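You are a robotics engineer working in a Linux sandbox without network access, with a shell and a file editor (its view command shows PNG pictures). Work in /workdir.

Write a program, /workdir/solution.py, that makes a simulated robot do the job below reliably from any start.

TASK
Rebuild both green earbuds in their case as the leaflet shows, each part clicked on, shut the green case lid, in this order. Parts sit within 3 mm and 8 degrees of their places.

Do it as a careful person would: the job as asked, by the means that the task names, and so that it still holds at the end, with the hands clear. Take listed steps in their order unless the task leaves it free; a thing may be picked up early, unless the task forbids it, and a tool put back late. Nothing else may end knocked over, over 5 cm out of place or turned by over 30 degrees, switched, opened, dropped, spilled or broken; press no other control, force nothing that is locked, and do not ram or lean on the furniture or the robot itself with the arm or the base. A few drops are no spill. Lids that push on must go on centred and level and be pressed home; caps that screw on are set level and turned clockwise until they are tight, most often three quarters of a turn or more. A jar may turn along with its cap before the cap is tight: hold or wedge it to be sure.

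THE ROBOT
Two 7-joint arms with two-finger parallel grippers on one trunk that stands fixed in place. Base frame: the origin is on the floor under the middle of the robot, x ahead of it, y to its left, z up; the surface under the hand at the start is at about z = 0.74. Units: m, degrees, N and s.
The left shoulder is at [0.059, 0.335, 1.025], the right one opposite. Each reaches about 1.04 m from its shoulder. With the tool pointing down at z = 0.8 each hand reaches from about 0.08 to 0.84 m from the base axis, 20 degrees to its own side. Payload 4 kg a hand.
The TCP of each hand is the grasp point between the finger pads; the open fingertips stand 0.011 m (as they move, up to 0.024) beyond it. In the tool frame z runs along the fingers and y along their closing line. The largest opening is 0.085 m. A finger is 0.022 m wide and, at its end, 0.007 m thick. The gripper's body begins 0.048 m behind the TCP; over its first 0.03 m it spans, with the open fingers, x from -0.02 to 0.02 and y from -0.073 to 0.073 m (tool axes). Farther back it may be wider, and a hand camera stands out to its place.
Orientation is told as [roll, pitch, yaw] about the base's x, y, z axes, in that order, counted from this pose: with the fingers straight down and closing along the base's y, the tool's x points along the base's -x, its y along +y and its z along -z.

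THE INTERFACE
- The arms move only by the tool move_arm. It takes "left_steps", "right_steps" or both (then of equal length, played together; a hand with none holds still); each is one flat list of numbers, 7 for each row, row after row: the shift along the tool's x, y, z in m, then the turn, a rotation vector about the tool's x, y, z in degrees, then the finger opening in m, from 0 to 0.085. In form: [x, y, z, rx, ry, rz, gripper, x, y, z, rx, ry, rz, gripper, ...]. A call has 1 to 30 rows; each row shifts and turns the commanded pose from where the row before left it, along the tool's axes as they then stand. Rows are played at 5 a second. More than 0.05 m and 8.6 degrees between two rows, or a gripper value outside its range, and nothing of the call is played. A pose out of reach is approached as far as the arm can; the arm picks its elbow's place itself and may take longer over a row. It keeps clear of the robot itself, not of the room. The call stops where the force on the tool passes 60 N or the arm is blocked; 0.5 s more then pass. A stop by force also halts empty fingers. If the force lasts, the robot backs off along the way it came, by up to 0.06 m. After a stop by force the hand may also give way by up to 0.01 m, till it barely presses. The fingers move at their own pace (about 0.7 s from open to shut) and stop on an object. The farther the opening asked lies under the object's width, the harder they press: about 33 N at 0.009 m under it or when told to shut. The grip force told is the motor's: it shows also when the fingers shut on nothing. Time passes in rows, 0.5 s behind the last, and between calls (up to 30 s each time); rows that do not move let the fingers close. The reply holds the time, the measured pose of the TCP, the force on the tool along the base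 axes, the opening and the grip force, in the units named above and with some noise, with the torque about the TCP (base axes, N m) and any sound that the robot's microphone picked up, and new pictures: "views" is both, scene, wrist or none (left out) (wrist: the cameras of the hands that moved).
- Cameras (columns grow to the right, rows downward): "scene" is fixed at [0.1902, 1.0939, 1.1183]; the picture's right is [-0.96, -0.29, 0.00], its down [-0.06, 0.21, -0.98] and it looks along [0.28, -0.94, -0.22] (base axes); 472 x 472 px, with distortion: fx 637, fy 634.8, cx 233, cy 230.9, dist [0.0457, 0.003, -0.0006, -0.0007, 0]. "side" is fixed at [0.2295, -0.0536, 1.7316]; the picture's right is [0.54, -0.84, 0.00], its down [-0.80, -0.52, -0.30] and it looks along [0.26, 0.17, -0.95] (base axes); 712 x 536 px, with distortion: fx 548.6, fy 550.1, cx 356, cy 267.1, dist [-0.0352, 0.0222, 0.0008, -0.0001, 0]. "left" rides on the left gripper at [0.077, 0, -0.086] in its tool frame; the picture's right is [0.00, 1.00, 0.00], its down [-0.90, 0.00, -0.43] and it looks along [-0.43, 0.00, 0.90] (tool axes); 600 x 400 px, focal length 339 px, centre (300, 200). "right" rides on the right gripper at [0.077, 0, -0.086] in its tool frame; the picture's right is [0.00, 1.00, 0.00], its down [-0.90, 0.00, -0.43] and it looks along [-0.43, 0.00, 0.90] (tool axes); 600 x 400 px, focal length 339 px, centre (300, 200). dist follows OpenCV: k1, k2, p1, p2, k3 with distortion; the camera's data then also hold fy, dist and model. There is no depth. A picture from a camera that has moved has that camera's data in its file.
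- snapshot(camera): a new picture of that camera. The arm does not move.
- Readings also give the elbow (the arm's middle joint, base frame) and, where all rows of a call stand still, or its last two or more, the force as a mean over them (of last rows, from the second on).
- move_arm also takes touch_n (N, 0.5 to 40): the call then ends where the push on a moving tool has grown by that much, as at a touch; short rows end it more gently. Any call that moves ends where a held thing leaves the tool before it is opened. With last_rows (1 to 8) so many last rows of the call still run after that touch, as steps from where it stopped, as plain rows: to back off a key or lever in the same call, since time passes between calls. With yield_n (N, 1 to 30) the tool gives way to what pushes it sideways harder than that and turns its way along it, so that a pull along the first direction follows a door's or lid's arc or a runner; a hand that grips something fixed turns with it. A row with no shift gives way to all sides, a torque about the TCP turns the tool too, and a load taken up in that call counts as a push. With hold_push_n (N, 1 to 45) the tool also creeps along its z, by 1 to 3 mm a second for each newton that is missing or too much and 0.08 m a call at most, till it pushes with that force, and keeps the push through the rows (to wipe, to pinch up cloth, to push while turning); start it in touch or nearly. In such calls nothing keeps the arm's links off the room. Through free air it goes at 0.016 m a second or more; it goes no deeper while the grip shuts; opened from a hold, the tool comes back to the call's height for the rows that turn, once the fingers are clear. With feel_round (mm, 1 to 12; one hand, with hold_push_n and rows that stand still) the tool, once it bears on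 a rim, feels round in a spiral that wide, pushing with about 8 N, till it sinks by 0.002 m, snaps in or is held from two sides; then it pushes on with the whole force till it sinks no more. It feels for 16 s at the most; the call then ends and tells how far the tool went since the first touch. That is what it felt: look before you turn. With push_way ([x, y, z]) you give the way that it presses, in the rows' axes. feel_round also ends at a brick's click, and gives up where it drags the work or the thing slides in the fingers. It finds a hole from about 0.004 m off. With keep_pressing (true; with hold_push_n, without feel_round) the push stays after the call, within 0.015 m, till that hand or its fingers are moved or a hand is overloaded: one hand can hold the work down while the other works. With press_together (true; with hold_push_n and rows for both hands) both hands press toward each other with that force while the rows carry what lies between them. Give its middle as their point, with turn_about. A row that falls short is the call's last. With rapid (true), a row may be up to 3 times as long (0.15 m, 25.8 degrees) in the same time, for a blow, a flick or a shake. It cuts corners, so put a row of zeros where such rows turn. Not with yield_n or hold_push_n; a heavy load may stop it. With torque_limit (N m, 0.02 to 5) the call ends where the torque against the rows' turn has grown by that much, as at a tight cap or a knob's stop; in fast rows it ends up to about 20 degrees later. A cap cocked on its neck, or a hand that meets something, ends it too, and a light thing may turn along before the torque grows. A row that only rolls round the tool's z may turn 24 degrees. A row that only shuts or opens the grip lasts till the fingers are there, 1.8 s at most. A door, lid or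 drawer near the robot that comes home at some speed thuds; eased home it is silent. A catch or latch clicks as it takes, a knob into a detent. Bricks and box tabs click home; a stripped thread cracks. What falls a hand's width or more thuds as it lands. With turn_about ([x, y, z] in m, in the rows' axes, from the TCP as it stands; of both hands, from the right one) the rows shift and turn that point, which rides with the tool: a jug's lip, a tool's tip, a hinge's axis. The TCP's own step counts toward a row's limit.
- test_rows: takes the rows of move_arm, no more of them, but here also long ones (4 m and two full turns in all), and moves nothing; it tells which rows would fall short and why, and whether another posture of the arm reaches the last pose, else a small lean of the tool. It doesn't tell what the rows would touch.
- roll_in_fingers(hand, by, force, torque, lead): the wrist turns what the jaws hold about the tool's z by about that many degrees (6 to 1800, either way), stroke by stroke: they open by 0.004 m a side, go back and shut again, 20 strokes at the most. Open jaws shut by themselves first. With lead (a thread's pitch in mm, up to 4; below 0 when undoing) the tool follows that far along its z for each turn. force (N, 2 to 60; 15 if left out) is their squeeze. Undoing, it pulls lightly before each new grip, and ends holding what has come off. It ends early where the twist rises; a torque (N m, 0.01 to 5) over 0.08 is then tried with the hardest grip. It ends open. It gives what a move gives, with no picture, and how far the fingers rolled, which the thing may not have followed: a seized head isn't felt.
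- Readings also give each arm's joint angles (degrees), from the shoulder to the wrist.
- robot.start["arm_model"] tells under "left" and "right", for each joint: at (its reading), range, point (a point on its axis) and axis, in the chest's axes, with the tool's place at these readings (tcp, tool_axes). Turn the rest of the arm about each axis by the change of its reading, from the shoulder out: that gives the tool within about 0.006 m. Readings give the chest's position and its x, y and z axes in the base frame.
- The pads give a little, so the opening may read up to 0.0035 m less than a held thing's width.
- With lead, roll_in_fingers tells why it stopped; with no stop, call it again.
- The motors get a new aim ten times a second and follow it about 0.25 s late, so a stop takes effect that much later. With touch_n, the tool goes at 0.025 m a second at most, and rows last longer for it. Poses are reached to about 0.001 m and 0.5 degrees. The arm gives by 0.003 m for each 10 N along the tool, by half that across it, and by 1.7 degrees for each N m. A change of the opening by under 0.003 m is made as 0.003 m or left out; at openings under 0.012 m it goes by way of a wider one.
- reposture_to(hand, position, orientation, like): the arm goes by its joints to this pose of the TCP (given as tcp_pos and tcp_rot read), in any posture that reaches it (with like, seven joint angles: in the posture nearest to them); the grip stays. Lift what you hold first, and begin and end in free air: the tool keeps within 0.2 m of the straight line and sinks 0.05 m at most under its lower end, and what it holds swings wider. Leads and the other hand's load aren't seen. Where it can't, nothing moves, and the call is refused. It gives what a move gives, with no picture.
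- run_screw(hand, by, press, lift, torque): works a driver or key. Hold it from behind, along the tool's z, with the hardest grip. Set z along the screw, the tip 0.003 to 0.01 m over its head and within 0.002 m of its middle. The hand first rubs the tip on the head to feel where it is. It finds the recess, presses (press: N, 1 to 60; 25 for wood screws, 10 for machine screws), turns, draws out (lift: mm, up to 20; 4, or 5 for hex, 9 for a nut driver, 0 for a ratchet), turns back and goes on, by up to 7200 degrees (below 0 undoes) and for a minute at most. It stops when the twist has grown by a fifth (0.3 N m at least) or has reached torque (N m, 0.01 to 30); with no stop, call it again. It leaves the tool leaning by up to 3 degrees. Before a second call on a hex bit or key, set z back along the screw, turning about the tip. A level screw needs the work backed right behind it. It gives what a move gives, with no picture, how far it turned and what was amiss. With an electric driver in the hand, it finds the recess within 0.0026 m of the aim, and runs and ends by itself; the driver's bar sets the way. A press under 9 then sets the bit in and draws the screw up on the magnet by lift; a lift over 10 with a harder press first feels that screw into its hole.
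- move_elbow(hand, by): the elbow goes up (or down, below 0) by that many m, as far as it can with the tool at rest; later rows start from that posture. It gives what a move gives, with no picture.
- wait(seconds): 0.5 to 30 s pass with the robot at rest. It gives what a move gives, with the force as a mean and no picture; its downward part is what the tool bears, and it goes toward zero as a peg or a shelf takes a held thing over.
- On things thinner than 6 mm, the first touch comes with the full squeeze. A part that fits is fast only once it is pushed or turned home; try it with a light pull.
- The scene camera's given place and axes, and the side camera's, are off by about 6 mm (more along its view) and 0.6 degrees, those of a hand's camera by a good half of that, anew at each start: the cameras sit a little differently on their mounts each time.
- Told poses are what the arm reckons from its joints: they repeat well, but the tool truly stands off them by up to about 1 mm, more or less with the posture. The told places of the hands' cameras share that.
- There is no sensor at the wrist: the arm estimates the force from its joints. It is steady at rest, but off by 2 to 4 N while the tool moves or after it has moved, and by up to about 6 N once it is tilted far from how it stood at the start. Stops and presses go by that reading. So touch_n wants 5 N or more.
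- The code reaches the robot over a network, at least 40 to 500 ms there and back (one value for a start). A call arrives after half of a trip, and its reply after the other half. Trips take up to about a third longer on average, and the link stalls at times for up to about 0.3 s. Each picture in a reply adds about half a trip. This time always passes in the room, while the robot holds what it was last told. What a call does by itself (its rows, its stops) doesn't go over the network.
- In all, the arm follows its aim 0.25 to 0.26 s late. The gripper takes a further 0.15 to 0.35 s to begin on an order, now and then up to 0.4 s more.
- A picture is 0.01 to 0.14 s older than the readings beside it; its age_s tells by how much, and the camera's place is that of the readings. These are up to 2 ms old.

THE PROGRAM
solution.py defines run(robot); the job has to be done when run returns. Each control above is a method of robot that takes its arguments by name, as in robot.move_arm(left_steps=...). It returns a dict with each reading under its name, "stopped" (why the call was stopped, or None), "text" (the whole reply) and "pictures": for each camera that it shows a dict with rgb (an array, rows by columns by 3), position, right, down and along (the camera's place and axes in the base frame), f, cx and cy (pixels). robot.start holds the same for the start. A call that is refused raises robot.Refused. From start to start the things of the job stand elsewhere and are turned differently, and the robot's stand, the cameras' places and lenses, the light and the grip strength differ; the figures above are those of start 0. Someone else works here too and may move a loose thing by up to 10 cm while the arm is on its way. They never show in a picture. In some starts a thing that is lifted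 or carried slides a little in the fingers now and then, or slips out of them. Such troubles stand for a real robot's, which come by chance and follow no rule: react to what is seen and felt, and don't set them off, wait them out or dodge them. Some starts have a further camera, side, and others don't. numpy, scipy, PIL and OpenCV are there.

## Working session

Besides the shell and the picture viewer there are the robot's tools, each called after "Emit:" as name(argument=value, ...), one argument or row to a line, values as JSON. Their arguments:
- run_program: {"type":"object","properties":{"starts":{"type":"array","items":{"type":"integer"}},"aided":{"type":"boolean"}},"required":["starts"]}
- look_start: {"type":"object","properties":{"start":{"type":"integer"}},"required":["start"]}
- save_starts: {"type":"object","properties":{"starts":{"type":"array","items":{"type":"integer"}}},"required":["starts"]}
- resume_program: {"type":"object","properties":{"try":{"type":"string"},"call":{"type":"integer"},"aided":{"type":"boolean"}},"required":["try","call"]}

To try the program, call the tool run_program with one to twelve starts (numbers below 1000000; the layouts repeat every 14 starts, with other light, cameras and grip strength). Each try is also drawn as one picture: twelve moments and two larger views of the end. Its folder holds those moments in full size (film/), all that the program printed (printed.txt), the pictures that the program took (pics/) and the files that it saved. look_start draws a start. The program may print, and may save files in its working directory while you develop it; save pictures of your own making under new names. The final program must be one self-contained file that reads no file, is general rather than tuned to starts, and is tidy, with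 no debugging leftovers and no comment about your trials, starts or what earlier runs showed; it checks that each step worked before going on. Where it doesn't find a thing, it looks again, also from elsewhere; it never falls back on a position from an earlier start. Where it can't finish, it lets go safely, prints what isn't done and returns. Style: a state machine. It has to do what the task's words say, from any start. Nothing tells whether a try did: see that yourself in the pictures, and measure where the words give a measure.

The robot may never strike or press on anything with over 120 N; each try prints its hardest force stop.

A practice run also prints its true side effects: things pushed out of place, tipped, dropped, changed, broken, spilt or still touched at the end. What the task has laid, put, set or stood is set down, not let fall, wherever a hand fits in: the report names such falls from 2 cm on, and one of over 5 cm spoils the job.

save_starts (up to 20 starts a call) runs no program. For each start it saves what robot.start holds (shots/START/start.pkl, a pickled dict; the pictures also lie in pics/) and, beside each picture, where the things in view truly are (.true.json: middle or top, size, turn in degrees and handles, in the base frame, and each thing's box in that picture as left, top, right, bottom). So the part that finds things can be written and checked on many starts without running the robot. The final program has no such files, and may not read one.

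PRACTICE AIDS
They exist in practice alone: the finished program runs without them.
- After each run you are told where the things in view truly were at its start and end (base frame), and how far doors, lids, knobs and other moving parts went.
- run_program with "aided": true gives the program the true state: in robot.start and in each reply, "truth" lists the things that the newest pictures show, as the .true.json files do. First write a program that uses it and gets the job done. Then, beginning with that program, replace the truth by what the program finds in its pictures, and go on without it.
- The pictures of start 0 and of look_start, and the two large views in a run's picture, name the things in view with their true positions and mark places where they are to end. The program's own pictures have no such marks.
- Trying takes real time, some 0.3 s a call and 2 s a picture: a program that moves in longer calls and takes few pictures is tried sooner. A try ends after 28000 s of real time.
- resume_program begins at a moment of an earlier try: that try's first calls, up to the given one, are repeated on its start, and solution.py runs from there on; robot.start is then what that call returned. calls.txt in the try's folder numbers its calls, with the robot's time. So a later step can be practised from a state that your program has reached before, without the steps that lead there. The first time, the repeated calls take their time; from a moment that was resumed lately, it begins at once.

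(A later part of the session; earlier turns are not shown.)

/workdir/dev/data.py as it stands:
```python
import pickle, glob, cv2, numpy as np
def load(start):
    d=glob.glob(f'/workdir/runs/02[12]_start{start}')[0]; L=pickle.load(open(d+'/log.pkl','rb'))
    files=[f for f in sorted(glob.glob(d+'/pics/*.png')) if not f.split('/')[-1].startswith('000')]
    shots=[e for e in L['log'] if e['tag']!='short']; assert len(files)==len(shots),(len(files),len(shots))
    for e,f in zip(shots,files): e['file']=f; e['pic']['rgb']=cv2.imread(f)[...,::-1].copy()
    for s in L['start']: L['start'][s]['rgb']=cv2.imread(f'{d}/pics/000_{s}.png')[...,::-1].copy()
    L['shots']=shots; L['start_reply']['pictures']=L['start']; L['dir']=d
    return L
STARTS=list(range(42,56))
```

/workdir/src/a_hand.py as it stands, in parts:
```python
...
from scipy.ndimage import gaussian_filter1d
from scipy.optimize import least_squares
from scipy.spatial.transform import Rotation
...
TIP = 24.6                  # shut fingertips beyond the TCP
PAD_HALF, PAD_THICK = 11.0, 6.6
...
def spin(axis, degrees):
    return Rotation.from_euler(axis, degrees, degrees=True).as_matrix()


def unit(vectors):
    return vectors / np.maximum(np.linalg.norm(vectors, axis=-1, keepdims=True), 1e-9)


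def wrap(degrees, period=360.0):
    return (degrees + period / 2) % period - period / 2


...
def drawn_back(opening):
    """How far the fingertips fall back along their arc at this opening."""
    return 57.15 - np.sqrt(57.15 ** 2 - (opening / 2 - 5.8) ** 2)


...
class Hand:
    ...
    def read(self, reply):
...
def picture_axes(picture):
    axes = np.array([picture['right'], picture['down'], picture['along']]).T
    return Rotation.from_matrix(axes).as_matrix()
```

View /workdir/v/a.png

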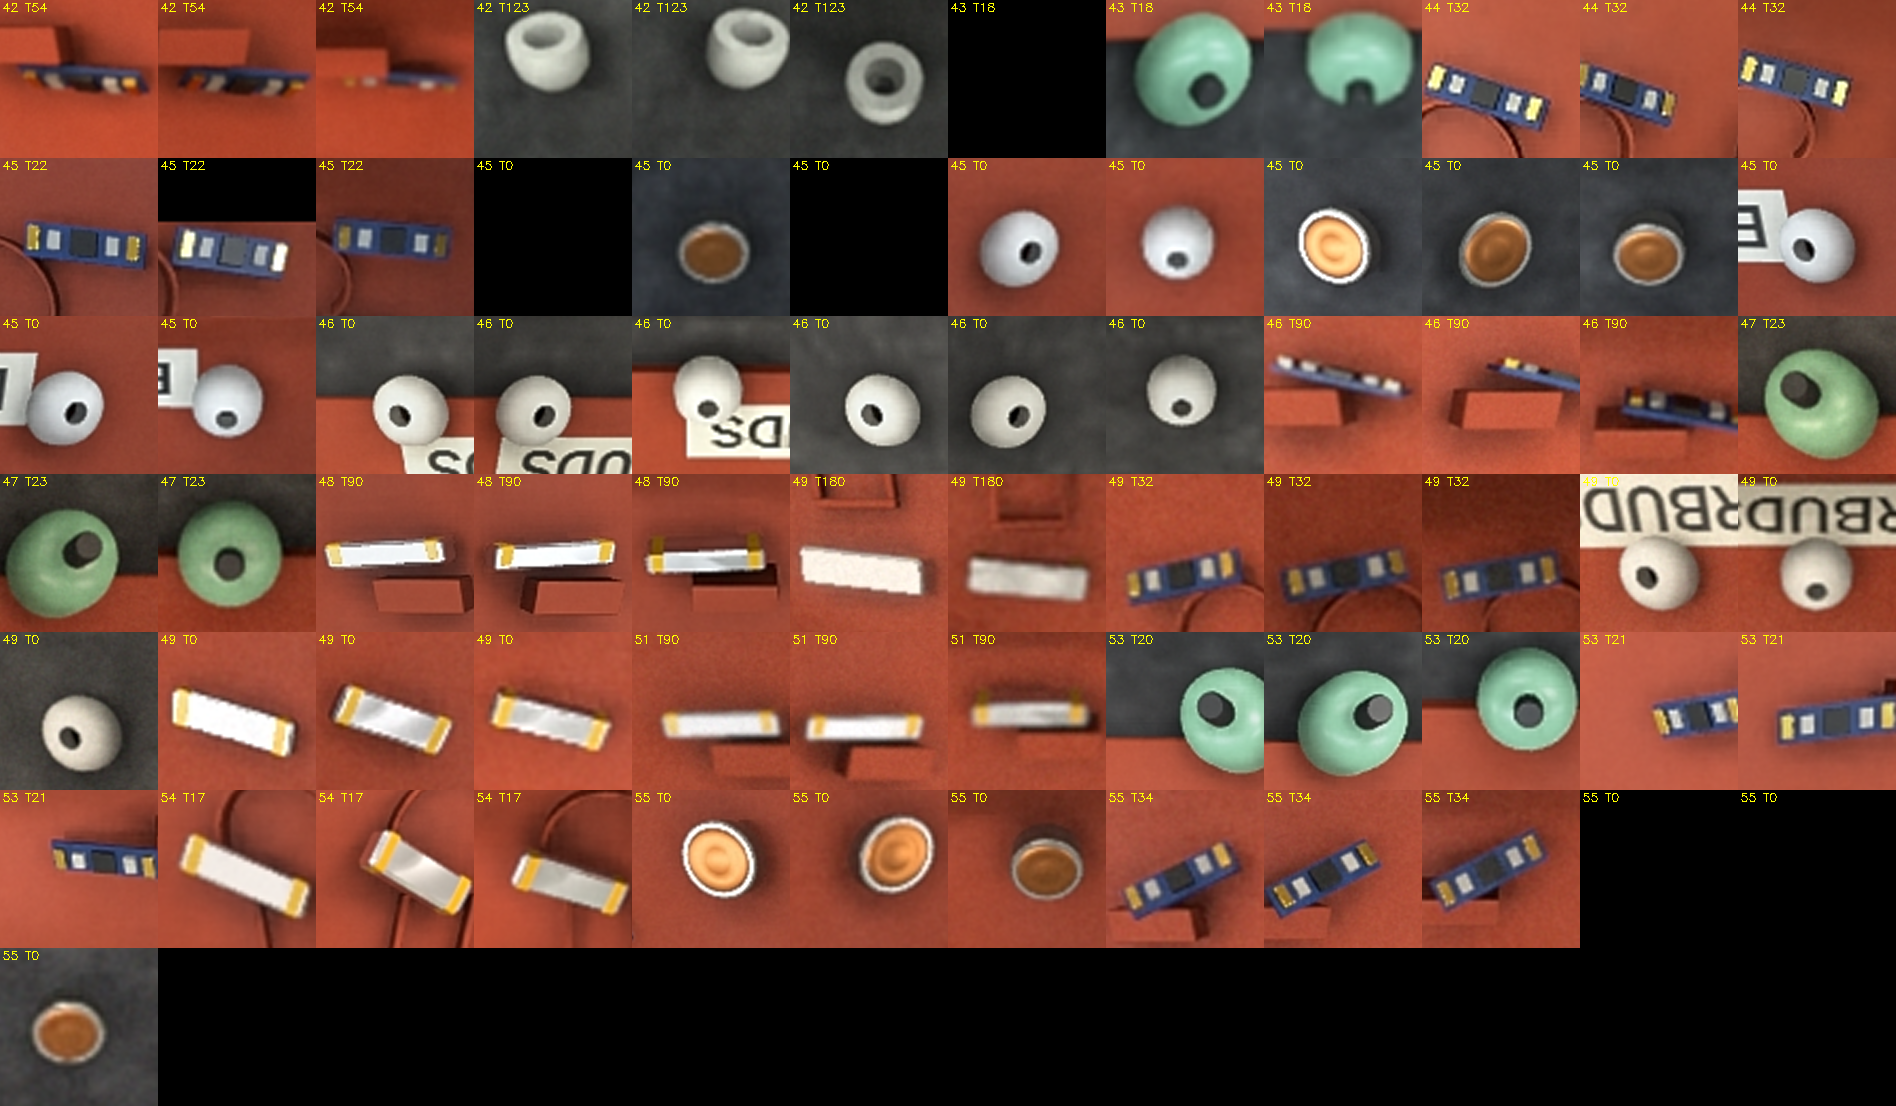

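```bash
cd /workdir && cat > src/b_things.py <<'EOF'


# ------------------------------------------------------------------------------------ the things

BENCH = 740.0
MAT_TOP, RIM_TOP = BENCH + 4.0, BENCH + 13.0
MAT_SIZE = np.array([180.0, 380.0])
CASE_ON_MAT = np.array([15.0, 0.0, 0.0])
CASE_SIZE, CASE_CORNER = np.array([60.0, 64.0]), 14.0
HINGE = np.array([30.0, 0.0, 13.0])
LID_DEPTH, LID_OPEN = 22.0, 106.0
WELLS = (13.5, -13.5)
HEAD_X, STEM_X = -11.3, 11.0

GREEN, PALE, GOLD, BLUE, DARK, SHINY = range(6)
GRAIN = 0.7


def spread(low, high, gap):
    count = max(1, int(round((high - low) / gap)))
    return low + (np.arange(count) + 0.5) * (high - low) / count


def block(size, middle, colour):
    """Patches of a box: place, normal times area, colour."""
    patches = []
    for axis, side in product(range(3), (-1, 1)):
        ticks = [[side * s / 2] if i == axis else spread(-s / 2, s / 2, GRAIN) for i, s in enumerate(size)]
        places = np.array(list(product(*ticks)))
        normal = side * np.eye(3)[axis] * np.prod(size) / size[axis] / len(places)
        patches += [(*(place + middle), *normal, colour) for place in places]
    return np.array(patches)


def lathe(profile, x=0.0):
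    """Patches of a turned shape, from (radius, height, colour) going up its outside."""
    patches = []
    for (r0, z0, colour), (r1, z1, _) in zip(profile, profile[1:]):
        shares = spread(0, 1, GRAIN / np.hypot(r1 - r0, z1 - z0))
        for share in shares:
            r, z = r0 + share * (r1 - r0), z0 + share * (z1 - z0)
            angles = spread(0, 2 * np.pi, GRAIN / max(r, GRAIN))
            width = 2 * np.pi * r / len(angles) / len(shares)
            patches += [(x + r * c, r * s, z, width * (z1 - z0) * c, width * (z1 - z0) * s, width * (r0 - r1), colour)
                        for c, s in zip(np.cos(angles), np.sin(angles))]
    return np.array(patches)


def body_shape():
    stem = block((26.2, 9.6, 4.0), (0.0, 0.0, 2.0), GREEN)
    head = lathe([(0, 0, GREEN), (8.2, 0, GREEN), (9, 1.5, GREEN), (9, 5, GREEN), (0, 5, GREEN)], HEAD_X - STEM_X)
    return np.vstack([stem, head])


def battery_shape():
    patches = block((20.7, 6.0, 4.0), (0.0, 0.0, 2.0), PALE)
    banded = (np.abs(np.abs(patches[:, 0]) - 8.6) < 1.0) & (patches[:, 5] >= 0)
    patches[banded, 6] = GOLD
    return patches


def board_shape():
    plate = block((20.7, 6.0, 0.9), (0.0, 0.0, 0.45), BLUE)
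    fitted = [(0.0, 4.6, 4.6, 1.1, DARK)]
    for side in (-1, 1):
        fitted += [(side * 4.9, 2.0, 3.2, 0.8, PALE), (side * 8.4, 2.0, 4.2, 0.4, GOLD)]
    pieces = []
    for x, length, width, height, colour in fitted:
        piece = block((length, width, height), (x, 0.0, 0.9 + height / 2), colour)
        pieces.append(piece[piece[:, 5] >= 0])
        covered = (np.abs(plate[:, 0] - x) < length / 2) & (np.abs(plate[:, 1]) < width / 2) & (plate[:, 5] > 0)
        plate = plate[~covered]
    return np.vstack([plate] + pieces)


def stem_lid_shape():
    patches = block((25.0, 9.6, 5.5), (0.0, 0.0, 2.75), GREEN)
    patches[:, :2] *= 1 - np.clip(patches[:, 2:3] - 3.5, 0, 2) * [0.02, 0.06]
    return patches


def speaker_shape():
    return lathe([(0, 0, SHINY), (6.1, 0, SHINY), (6.1, 5.8, PALE), (5.0, 5.8, GOLD), (0, 6.4, GOLD)])


def dome_shape():
    return lathe([(0, 0, GREEN), (9, 0, GREEN), (8.55, 2.4, GREEN), (7.6, 5, GREEN), (5.6, 7.6, GREEN),
                  (2.5, 9.5, DARK), (2.5, 13, DARK), (0, 13, DARK)])


def ear_tip_shape():
    return lathe([(0, 0, DARK), (3.0, 0, PALE), (6, 0, PALE), (5.8, 2.5, PALE), (5.0, 5, PALE), (3.7, 7, PALE),
                  (1.9, 8, DARK), (0, 8, DARK)])


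class Kind:
    """A sort of part. Its origin lies under the spot where it is gripped, its x runs along it."""

    def __init__(self, name, patches, symmetry):
        self.name, self.symmetry = name, symmetry
        self.points = patches[:, :3].astype(np.float32)
        self.normals = patches[:, 3:6].astype(np.float32)
        self.colours = patches[:, 6].astype(int)
        self.hull = self.points[ConvexHull(self.points).vertices]
        self.middle = (self.hull.min(0) + self.hull.max(0)) / 2
        self.size = np.ptp(self.hull, axis=0)
        self.round = symmetry == 0
        self.green = GREEN in self.colours


BODY = Kind('earbud body', body_shape(), 360)
BATTERY = Kind('stick battery', battery_shape(), 180)
BOARD = Kind('stem board', board_shape(), 180)
STEM_LID = Kind('stem lid', stem_lid_shape(), 180)
SPEAKER = Kind('speaker', speaker_shape(), 0)
DOME = Kind('dome', dome_shape(), 0)
EAR_TIP = Kind('ear tip', ear_tip_shape(), 0)
LEAFLET_ORDER = (BODY, BATTERY, BOARD, STEM_LID, SPEAKER, DOME, EAR_TIP)


class Frame(namedtuple('Frame', 'place axes')):
    def out(self, points):
        return np.asarray(points) @ self.axes.T + self.place

    def into(self, points):
        return (np.asarray(points) - self.place) @ self.axes

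    @property
    def yaw(self):
        return np.degrees(np.arctan2(self.axes[1, 0], self.axes[0, 0]))

    @property
    def tilt(self):
        return np.degrees(np.arccos(np.clip(self.axes[2, 2], -1, 1)))


def on_bench(x, y, yaw):
    return Frame(np.array([x, y, BENCH]), spin('z', yaw))


def rounded_outline(size, corner, gap):
    """Points round a rectangle with rounded corners, about its middle."""
    angles = np.radians(np.linspace(0, 90, 12))
    arcs = []
    for quarter in range(4):
        ways = np.c_[np.cos(angles + quarter * np.pi / 2), np.sin(angles + quarter * np.pi / 2)]
        arcs.append(np.sign(ways.sum(0)) * (size / 2 - corner) + corner * ways)
    ring = np.vstack(arcs + arcs[:1])[:4 * len(angles) + 1]
    lengths = np.r_[0, np.cumsum(np.linalg.norm(np.diff(ring, axis=0), axis=1))]
    ticks = spread(0, lengths[-1], gap)
    return np.c_[np.interp(ticks, lengths, ring[:, 0]), np.interp(ticks, lengths, ring[:, 1])]


def raised(outline, *heights):
    return np.vstack([np.c_[outline, np.full(len(outline), height)] for height in heights])


def lid_points(angle):
    """The walls of the case's lid, in the case's frame."""
    shut = raised(rounded_outline(CASE_SIZE, CASE_CORNER, 3.0), *(HINGE[2] + np.linspace(0, LID_DEPTH, 6)))
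    return (shut - HINGE) @ spin('y', angle).T + HINGE
EOF
cat > src/c_see.py <<'EOF'


# ---------------------------------------------------------------------------------------- seeing

FOCUS, CENTRE = 339.2, np.array([299.5, 199.5])
MAT_COLOUR, BENCH_COLOUR = np.array([170.0, 77.0, 55.0]), np.array([70.0, 70.0, 70.0])


def grown(mask, radius):
    """The mask dilated by radius, or eroded if that is below 0."""
    disc = cv2.getStructuringElement(cv2.MORPH_ELLIPSE, (2 * abs(radius) + 1,) * 2)
    return (cv2.dilate if radius > 0 else cv2.erode)(mask.astype(np.uint8), disc) > 0


def blobs(mask, least):
    """The connected pieces of a mask with at least that many cells, largest first."""
    count, labels, stats, _ = cv2.connectedComponentsWithStats(mask.astype(np.uint8))
    order = sorted(range(1, count), key=lambda i: -stats[i, cv2.CC_STAT_AREA])
    return [labels == i for i in order if stats[i, cv2.CC_STAT_AREA] >= least]


def sampled(image, pixels):
    return cv2.remap(image, pixels.astype(np.float32), None, cv2.INTER_LINEAR)


def to_pixels(seen):
    return CENTRE + FOCUS * seen[..., :2] / np.maximum(seen[..., 2:], 5.0)


def coverage(rgb, core):
    """The share of each pixel that the colour of the core covers, against what lies round it."""
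    def mean_over(mask):
        weight = cv2.GaussianBlur(mask.astype(np.float32), (0, 0), 2.0)
        return cv2.GaussianBlur(rgb * mask[..., None], (0, 0), 2.0) / (weight[..., None] + 1e-9)

    inner, outer = grown(core, -1), grown(core, 1)
    own = mean_over(inner + np.float32(0.05) * core)
    other = mean_over(~grown(core, 2) + np.float32(0.02) * ~core)
    share = np.sum((rgb - other) * (own - other), 2) / (np.sum((own - other) ** 2, 2) + 1)
    return np.where(grown(core, -2), 1, np.clip(share, 0, 1) * grown(outer, 1))


class Shot:
    """A picture of a hand's camera, with the place that it was taken from."""

    def __init__(self, hand, picture=None):
        picture = picture or hand.picture()
        self.rgb = picture['rgb'].astype(np.float32)
        axes = picture_axes(picture) @ hand.told_lens_axes.T
        self.tool = Frame(hand.tcp + TIP * axes[:, 2], axes)
        self.lens = Frame(self.tool.out(hand.lens_place), axes @ hand.lens_axes)
        self.opening = hand.opening
        self.hidden = np.zeros(self.rgb.shape[:2], bool)
        for side in (-1, 1):
            inner, back = self.opening / 2, drawn_back(self.opening)
            for half, outer, near, far in ((PAD_HALF, PAD_THICK, 0, 38), (15, 34, 33, 60), (21, 34, 48, 85)):
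                corners = product((-half, half), (side * inner, side * (inner + outer)), (-back - near, -back - far))
                self.hidden |= self.outline(self.tool.out(list(corners)))
        self.hidden = grown(self.hidden, 1)

    def pixels(self, points):
        return to_pixels(self.lens.into(points))

    def outline(self, points):
        mask = np.zeros(self.rgb.shape[:2], np.uint8)
        hull = cv2.convexHull(np.round(16 * self.pixels(points)).astype(np.int32))
        return cv2.fillConvexPoly(mask, hull, 1, shift=4) > 0

    def ground(self, pixels, height):
        rays = np.concatenate([(pixels - CENTRE) / FOCUS, np.ones_like(pixels[..., :1])], -1) @ self.lens.axes.T
        return self.lens.place + rays * (height - self.lens.place[2]) / np.minimum(rays[..., 2:], -0.05)

    def shows(self, points):
        return sampled((~self.hidden).astype(np.float32), self.pixels(points)[None])[0] > 0.99

    def sort_colours(self, mat):
        """Evens out light and colour cast against the mat and the bench, then tells the colours apart."""
        rows, columns = np.indices(self.hidden.shape)
        self.on_mat = mat.into(self.ground(np.dstack([columns, rows]), MAT_TOP))[..., :2]
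        inside = (np.abs(self.on_mat) < MAT_SIZE / 2).all(2)
        expected = np.where(inside[..., None], MAT_COLOUR, BENCH_COLOUR)
        ratio = self.rgb / expected
        plain = ~self.hidden & (np.abs(np.log(ratio + 1e-3)).max(2) < 0.4) & (np.abs(self.on_mat) < 330).all(2)
        self.even = self.rgb / np.median(ratio[plain], 0).astype(np.float32) if plain.sum() > 500 else self.rgb
        red, green, blue = cv2.split(cv2.GaussianBlur(self.even, (0, 0), 0.6))
        greenness = (green - red) / (green + red + 20)
        yellowness = green - blue - 0.25 * (red - green)
        self.reddish = greenness < -0.2
        is_green = (greenness > 0.055) & (yellowness > 5)
        is_gold = (yellowness > 20) & ~is_green
        is_blue = yellowness < -16
        grey = (greenness > -0.12) & ~(is_green | is_gold | is_blue)
        self.cores = [is_green, grey & (green > 112), is_gold, is_blue, grey & (green <= 112)]
        self.bare = ~(is_green | is_gold | is_blue | self.cores[PALE]) & (self.reddish | ~inside)

    def evidence(self, point):
        """For each colour, from -1 to 1, how well the pixels round the point show it; 0 where hidden."""
        half = int(FOCUS * 48 / np.linalg.norm(point - self.lens.place))
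        corner = np.clip(self.pixels(point) - half, 0, np.array(self.hidden.shape[::-1]) - 8).astype(int)
        window = np.s_[corner[1]:corner[1] + 2 * half, corner[0]:corner[0] + 2 * half]
        layers = [2 * coverage(self.even[window], core[window]) - 1 for core in self.cores]
        layers = [cv2.GaussianBlur((layer * ~self.hidden[window]).astype(np.float32), (0, 0), 0.7) for layer in layers]
        layers.append(np.zeros_like(layers[0]))
        return Evidence(self.lens, corner - 1, np.pad(layers, ((0, 0), (1, 1), (1, 1))))


Evidence = namedtuple('Evidence', 'lens corner layers')
Part = namedtuple('Part', 'kind frame score match')


def strongest_edges(rgb, pixels, normals, reach):
    """Where, and how strongly, the colour changes most along each normal."""
    steps = np.arange(-reach - 1, reach + 1.01, 0.25)
    lines = pixels[:, None] + steps[:, None] * normals[:, None]
    along = normals[:, None, ::-1] * [-1, 1]
    profile = sum(sampled(rgb, lines + k * along) for k in (-1, 0, 1)) / 3
    change = gaussian_filter1d(np.linalg.norm(profile[:, 8:] - profile[:, :-8], axis=2), 1.5, axis=1)
    steps, rows = steps[4:-4], np.arange(len(pixels))
    peak = np.argmax(change * np.exp(-(steps / reach) ** 2 / 2), 1)
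    for _ in range(4):
        peak = np.clip(peak, 1, len(steps) - 2)
        before, best, after = (change[rows, peak + k] for k in (-1, 0, 1))
        found = steps[peak] + 0.25 * np.clip((before - after) / np.minimum(2 * (before - 2 * best + after), -1e-6), -1, 1)
        peak = peak + np.argmax([before, best, after], 0) - 1
    return pixels + found[:, None] * normals, best


def fit_edges(shots, drawn, values, reaches, trust):
    """Finds the values at which the edges drawn(shot, values) lie on those of the pictures.

    An edge is a pair of pixels close together. Also gives the share of the edges that were found.
    """
    start = values
    for reach in reaches:
        targets = []
        for shot in shots:
            pixels, onward = drawn(shot, values)
            normals = unit(onward - pixels)[:, ::-1] * [1, -1]
            found, strength = strongest_edges(shot.rgb, pixels, normals, reach)
            targets.append((shot, found, normals * np.clip(strength / 40, 0, 1)[:, None]))

        def misses(trial):
            return np.concatenate([np.sum((drawn(shot, trial)[0] - found) * normals, 1)
                                   for shot, found, normals in targets] + [(trial - start) * trust])

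        values = least_squares(misses, values, loss='cauchy', f_scale=reach / 6).x
    weights = np.concatenate([np.linalg.norm(normals, axis=1) for _, _, normals in targets])
    return values, np.mean((np.abs(misses(values)[:len(weights)]) < 0.7 * weights) & (weights > 0.25))


def finger_edges(opening):
    """Points on the outline of the finger pads, and points just beside them, in the tool's frame."""
    inner, outer, tip = opening / 2 + 0.09, opening / 2 + 6.59, -4.03 - drawn_back(opening)
    top, half = tip - 33.95, 11.04
    lines = [((half, inner + 1.5, tip), (half, outer, tip), 5), ((half, outer, tip), (half, outer + 0.12, top), 14),
             ((-11, inner, tip - 2), (-11, inner, top), 14), ((half, inner + 2, top), (half, outer, top), 4)]
    shares = [np.linspace(0.12, 0.88, count)[:, None] for _, _, count in lines]
    return [np.vstack([(np.add(a, (share + ahead) * np.subtract(b, a))) * [1, side, 1]
                       for (a, b, _), share in zip(lines, shares) for side in (-1, 1)]) for ahead in (0, 0.01)]


def fit_lens(hand, shots):
    """Corrects the camera's mount until the fingers show where they are."""
    def mount(values):
        return Frame(hand.lens_place + values[3:], hand.lens_axes @ spin('xyz', values[:3]))

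    def drawn(shot, values):
        return [to_pixels(mount(values).into(points)) for points in finger_edges(shot.opening)]

    values, share = fit_edges(shots, drawn, np.zeros(6), (14, 10, 8, 6, 4, 3, 2, 2), np.repeat([0.5, 0.03], 3))
    return mount(values), share


def fit_outline(shots, ring, guess, reaches, keep):
    """The frame on the bench in which the kept points of a ring lie on edges of the pictures."""
    ends = ring, ring + 0.02 * (np.roll(ring, -1, 0) - np.roll(ring, 1, 0))
    kept = {shot: keep & shot.shows(guess.out(ring)) for shot in shots}

    def drawn(shot, values):
        return [shot.pixels(on_bench(*values).out(points[kept[shot]])) for points in ends]

    shots = [shot for shot in shots if kept[shot].sum() > 8]
    if not shots:
        return guess, 0.0
    values, share = fit_edges(shots, drawn, np.array([*guess.place[:2], guess.yaw]), reaches, 0.02)
    return on_bench(*values), share


def red_patch(shot):
    """The outline on the bench of the largest red patch of a picture, if there is one."""
    red, green, blue = cv2.split(cv2.GaussianBlur(shot.rgb, (0, 0), 1.0))
    for patch in blobs((red > 1.6 * green + 5) & (red > 1.6 * blue) & (green < 2.2 * blue), 2500):
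        return shot.ground(np.argwhere(patch)[::7, ::-1], MAT_TOP)[:, :2].astype(np.float32)


def agreement(kind, places, turns, views):
    """The area, in square mm a view, that speaks for each pose less that which speaks against it; and their sum."""
    score, area = 0.0, 0.0
    for lens, corner, layers in views:
        axes = np.swapaxes(lens.axes.T @ turns, 1, 2).astype(np.float32)
        seen = kind.points @ axes + lens.into(places).astype(np.float32)[:, None]
        eyes = np.einsum('kij,ki->kj', turns, unit(lens.place - places)).astype(np.float32)
        facing = np.maximum(eyes @ kind.normals.T, 0)
        pixels = np.clip(to_pixels(seen) - corner, 0, np.array(layers.shape[:0:-1]) - 1)
        pixels[..., 1] += kind.colours * layers.shape[1]
        shown = facing * sampled(layers.reshape(-1, layers.shape[2]), pixels)
        score, area = score + shown.sum(1), area + np.abs(shown).sum(1)
    return score / len(views), area / len(views)


def climb(kind, views, poses, start, steps):
    """Betters the values that poses(values) turns into places and turns, until the pictures agree best."""
    probes = np.vstack([np.zeros(len(start)), np.diag(steps), -np.diag(steps)])

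    def cost(scaled):
        places, turns, penalty = poses(start + scaled * steps + probes)
        costs = penalty - agreement(kind, places, turns, views)[0]
        return float(costs[0]), (costs[1:len(start) + 1] - costs[len(start) + 1:]).astype(float) / 2

    best = minimize(cost, np.zeros(len(start)), jac=True, method='L-BFGS-B',
                    options={'maxfun': 40, 'ftol': 1e-4, 'gtol': 0.01, 'maxls': 5})
    places, turns, _ = poses((start + best.x * steps)[None])
    score, area = agreement(kind, places, turns, views)
    return Part(kind, Frame(places[0], turns[0]), -best.fun, score[0] / max(area[0], 15.0))


def lowest(kind, turns):
    return (turns[:, 2] @ kind.hull.T).min(1)


def fit_lying(kind, views, point, floor, tilt=0.0, reach=3.0):
    """The best pose near the point for a part that lies on the floor, rolled over by tilt."""
    def poses(values):
        turns = spin('z', values[:, 2:]) @ spin('x', tilt)
        places = np.c_[values[:, :2] - (turns @ kind.middle)[:, :2], floor - lowest(kind, turns)]
        return places, turns, 0.0

    period = kind.symmetry if tilt in (0, 180) else 360
    offsets = np.linspace(-reach, reach, 3)
    trials = np.array(list(product(point[0] + offsets, point[1] + offsets, np.arange(0, max(period, 1), 20.0))))
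    start = trials[np.argmax(agreement(kind, *poses(trials)[:2], views[:2])[0])]
    return climb(kind, views, poses, start, np.array([0.25, 0.25, 1.5]))


def fit_free(part, views, floor, roll=0.0):
    """The best pose near that of the part, however it leans."""
    kind, middle = part.kind, part.frame.out(part.kind.middle)
    axes = part.frame.axes @ spin('x', roll)
    middle[2] = max(middle[2], floor - lowest(kind, axes[None])[0] + (axes @ kind.middle)[2])

    def poses(values):
        turns = axes @ Rotation.from_rotvec(values[:, 3:], degrees=True).as_matrix()
        places = values[:, :3] - turns @ kind.middle
        sunk = np.maximum(floor - 0.3 - places[:, 2] - lowest(kind, turns), 0)
        return places, turns, 10 * sunk ** 2

    steps = np.array([0.25, 0.25, 0.35, *np.degrees(0.7 / np.hypot(np.roll(kind.size, 1), np.roll(kind.size, 2)))])
    return climb(kind, views, poses, np.r_[middle, 0, 0, 0], steps)
EOF
sed -i 's/^from scipy.optimize import least_squares$/from scipy.optimize import least_squares, minimize\nfrom scipy.spatial import ConvexHull/' src/a_hand.py
cat > dev/off.py <<'EOF'
import sys,os; sys.path.insert(0,'/workdir/dev')
os.environ['OMP_NUM_THREADS']=os.environ['OPENBLAS_NUM_THREADS']='1'
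from data import *
import time
for f in sorted(glob.glob('/workdir/src/[a-d]_*.py')): exec(compile(open(f).read(),f,'exec'))
cv2.setNumThreads(1)
class R: pass
NAME={'earbud body':BODY,'stick battery':BATTERY,'stem board':BOARD,'stem lid':STEM_LID,'earbud speaker':SPEAKER,'earbud dome':DOME,'soft ear tip':EAR_TIP}
def setup(s,verbose=False):
    L=load(s); r=R(); r.start=L['start_reply']; H={k:Hand(r,k) for k in('left','right')}
    def shot(e): h=H[e['side']]; h.read(e['reply']); return Shot(h,e['pic'])
    for k,h in H.items():
        m,share=fit_lens(h,[shot(e) for e in L['shots'] if e['tag']=='finger' and e['side']==k])
        if verbose: print(s,k,'lens',(m.place-h.lens_place).round(1),Rotation.from_matrix(h.lens_axes.T@m.axes).as_rotvec(degrees=True).round(2),round(share,2))
        h.lens_place,h.lens_axes=m
    L['H']=H; L['shot']=shot; L['mat']=on_bench(L['c0'][0]-15,L['c0'][1],0)
    return L
EOF
cat > dev/t3.py <<'EOF'
from off import *
np.set_printoptions(suppress=True,linewidth=200)
for s in STARTS:
    L=setup(s); c0=L['c0']
    for k in('left','right'):
        S=lambda tag:[L['shot'](e) for e in L['shots'] if e['tag']==tag and e['side']==k]
        p=red_patch(S('over')[0]); (cx,cy),(w,h),a=cv2.minAreaRect(p)
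        ring=raised(rounded_outline(MAT_SIZE,1.0,6.0),4.0)
        m,sh=fit_outline(S('over')+S('survey')[:3],ring,on_bench(cx,cy,wrap(a,90)),(6,4,2,2),np.ones(len(ring),bool))
        ring=raised(rounded_outline(CASE_SIZE,CASE_CORNER,1.5),13.0); out=[]
        for q in S('case')+S('hover'):
            c,s2=fit_outline([q],ring,Frame(m.out(CASE_ON_MAT),m.axes),(5,3,2,2),ring[:,0]<20); out.append(f'{(c.place-c0)[:2].round(2)} {c.yaw:.1f} {s2:.2f}')
        print(s,k[0],'mat',(m.place-L['mat'].place)[:2].round(2),round(m.yaw,2),round(sh,2),'|',' | '.join(out))
EOF
cd dev && time python3 t3.py
```

```text
42 l mat [-0.59  0.55] 0.07 0.92 | [1.29 0.68] 3.5 0.36 | [ 0.23 -0.02] 0.2 0.64 | [0.68 1.5 ] 0.0 0.68
42 r mat [-0.52 -0.3 ] -0.01 0.92 | [-1.29 -0.21] -1.2 0.45 | [ 0.31 -0.67] -0.1 0.63 | [0.82 0.86] 0.1 0.71
43 l mat [0.38 0.73] 0.18 0.86 | [-3.1   5.74] -19.0 0.57 | [1.14 0.06] 0.2 0.60 | [1.47 1.89] 0.2 0.68
43 r mat [-0.45  0.79] 0.0 0.9 | [1.5  0.83] -3.3 0.35 | [0.2  0.29] 0.3 0.65 | [0.36 1.3 ] -0.1 0.68
44 l mat [-0.14  0.01] 0.04 0.91 | [ 0.47 -0.65] -0.1 0.50 | [ 0.72 -0.5 ] 0.1 0.60 | [1.03 0.92] -0.1 0.67
44 r mat [-12.39  50.7 ] 10.63 0.18 | [-13.31  57.09] 10.9 0.39 | [-9.9  56.13] 10.9 0.25 | [-12.1   53.87] 7.8 0.20
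45 l mat [-0.39  0.11] 0.01 0.88 | [-0.39  0.12] 0.0 0.00 | [ 0.61 -0.54] 0.4 0.63 | [0.99 1.07] -0.2 0.71
45 r mat [ 0.54 -0.09] 0.01 0.86 | [ 0.11 -0.42] 0.7 0.56 | [0.91 0.85] 0.0 0.67 | [1.72 0.65] 0.0 0.78
46 l mat [ 0.64 -0.21] 0.11 0.89 | [ 1.44 -0.91] 0.2 0.64 | [1.25 0.5 ] -0.0 0.68 | [1.35 0.77] 0.1 0.69
46 r mat [-19.76 -17.09] -3.97 0.25 | [-19.67 -19.47] -1.9 0.32 | [-16.01 -16.03] -2.7 0.37 | [-19.58 -21.17] -11.7 0.21
47 l mat [-0.33 -0.07] -0.01 0.87 | [ 1.62 -0.11] -3.5 0.34 | [ 0.51 -0.73] 0.2 0.64 | [0.86 0.82] 0.0 0.72
47 r mat [ 14.57 -38.63] -2.72 0.18 | [ 25.57 -43.2 ] -3.9 0.11 | [ 11.46 -37.7 ] 0.9 0.32 | [ 14.63 -36.82] -5.2 0.39
48 l mat [-0.59 -0.11] -0.02 0.91 | [-1.33 -0.88] -0.4 0.47 | [ 0.17 -0.75] -0.1 0.62 | [0.47 1.15] -0.0 0.70
48 r mat [ 0.23 -0.58] -0.03 0.92 | [ 1.42 -0.81] -3.5 0.36 | [0.79 0.17] -0.1 0.66 | [1.35 0.19] 0.1 0.71
49 l mat [0.54 0.48] 0.1 0.92 | [ 1.24 -0.21] 0.1 0.63 | [0.96 1.24] -0.1 0.65 | [1.29 1.1 ] -0.0 0.65
49 r mat [ 0.27 -0.42] 0.1 0.87 | [ 0.79 -0.04] 0.2 0.50 | [0.93 0.07] 0.2 0.65 | [1.45 0.32] 0.2 0.72
50 l mat [-2.44  4.32] -1.25 0.34 | [-1.87  6.41] 0.6 1.00 | [-0.26  4.41] -1.3 1.00 | [-1.93  4.44] -1.1 0.79
50 r mat [-0.54 -0.3 ] -0.02 0.92 | [0.03 0.48] 0.1 0.49 | [0.28 0.42] -0.4 0.67 | [0.48 0.07] -0.0 0.68
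51 l mat [ 1.06 -0.33] -0.01 0.88 | [1.57 0.39] -0.1 0.64 | [ 1.71 -0.95] 0.2 0.65 | [2.04 0.29] -0.0 0.73
51 r mat [-0.7 -0.2] 0.03 0.89 | [0.54 0.19] -0.2 0.53 | [0.45 0.22] -0.0 0.66 | [0.48 0.45] 0.1 0.72
52 l mat [-0.78 -0.15] -0.01 0.83 | [-0.86 -1.2 ] -0.2 0.44 | [ 0.2 -0.9] -0.0 0.62 | [0.45 1.12] -0.0 0.63
52 r mat [-0.48  0.09] 0.11 0.91 | [1.16 0.02] -2.9 0.39 | [0.43 0.53] -0.1 0.67 | [0.81 0.79] 0.1 0.70
53 l mat [0.24 0.03] 0.04 0.89 | [ 0.91 -0.66] 0.0 0.63 | [0.69 0.68] -0.3 0.69 | [0.82 0.98] -0.1 0.72
53 r mat [-35.95 -24.96] -8.4 0.26 | [-25.96 -29.15] -8.0 0.53 | [-35.91 -24.55] -9.0 0.25 | [-35.36 -23.72] -3.1 0.09
54 l mat [-0.1  -0.08] 0.02 0.88 | [ 0.45 -0.77] 0.1 0.62 | [ 0.28 -0.75] 0.1 0.63 | [0.82 0.75] 0.0 0.66
54 r mat [ 0.2  -0.52] -0.09 0.89 | [ 1.83 -0.44] -3.8 0.33 | [ 0.69 -1.16] -0.1 0.64 | [0.98 0.42] -0.0 0.74
55 l mat [-0.16  0.21] 0.01 0.9 | [-0.85  1.12] 1.2 0.43 | [0.54 0.68] 0.2 0.65 | [0.66 0.79] 0.0 0.68
55 r mat [ 0.   -0.09] -0.01 0.91 | [1.25 0.34] 3.5 0.34 | [ 0.21 -0.62] 0.3 0.63 | [0.46 0.88] -0.1 0.67
real	0m15.835s
user	0m15.198s
sys	0m0.394s
```

```bash
cd /workdir/dev && cat > t4.py <<'EOF'
from off import *
ims=[]
def ov(q,pts,ctr,half,k):
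    u=q.pixels(ctr); n=int(2*half*k); M=np.array([[k,0,n/2-k*u[0]],[0,k,n/2-k*u[1]]]); im=cv2.warpAffine(q.rgb.astype('u1'),M,(n,n),flags=cv2.INTER_CUBIC)[...,::-1].copy()
    for p in q.pixels(pts)@M[:,:2].T+M[:,2]: cv2.circle(im,tuple(np.round(p).astype(int)),1,(255,0,255),-1)
    return im
L=setup(44); ring=raised(rounded_outline(CASE_SIZE,CASE_CORNER,3),13.0)
for tag,i in(('case',0),('case',1),('hover',0)):
    q=[L['shot'](e) for e in L['shots'] if e['tag']==tag and e['side']=='left'][i]; q0=q
    ims.append(ov(q,on_bench(*(L['c0'][:2]+[0.3,0.2]),0).out(ring),L['c0']+[0,0,13],75 if tag=='case' else 100,4.2 if tag=='case' else 3.15))
q=[L['shot'](e) for e in L['shots'] if e['tag']=='over' and e['side']=='right'][0]
a=q.rgb.astype('u1')[...,::-1].copy(); a[q.hidden&~grown(q.hidden,-1)]=(0,255,255)
b=q0.rgb.astype('u1')[...,::-1].copy(); b[q0.hidden&~grown(q0.hidden,-1)]=(0,255,255)
red, green, blue = cv2.split(cv2.GaussianBlur(q.rgb, (0, 0), 1.0)); m=((red > 1.6 * green + 5) & (red > 1.6 * blue) & (green < 2.2 * blue)).astype('u1')*255
bot=np.hstack([a,b,cv2.merge([m]*3)]); top=np.hstack(ims); cv2.imwrite('../v/a.png',np.vstack([top[:,:1800],bot]))
print(cv2.minAreaRect(red_patch(q)),L['c0'])
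EOF
python3 t4.py
```

```text
((533.9661865234375, 77.58767700195312), (190.49461364746094, 390.11358642578125), 9.807031631469727) [558.  30. 740.]
```

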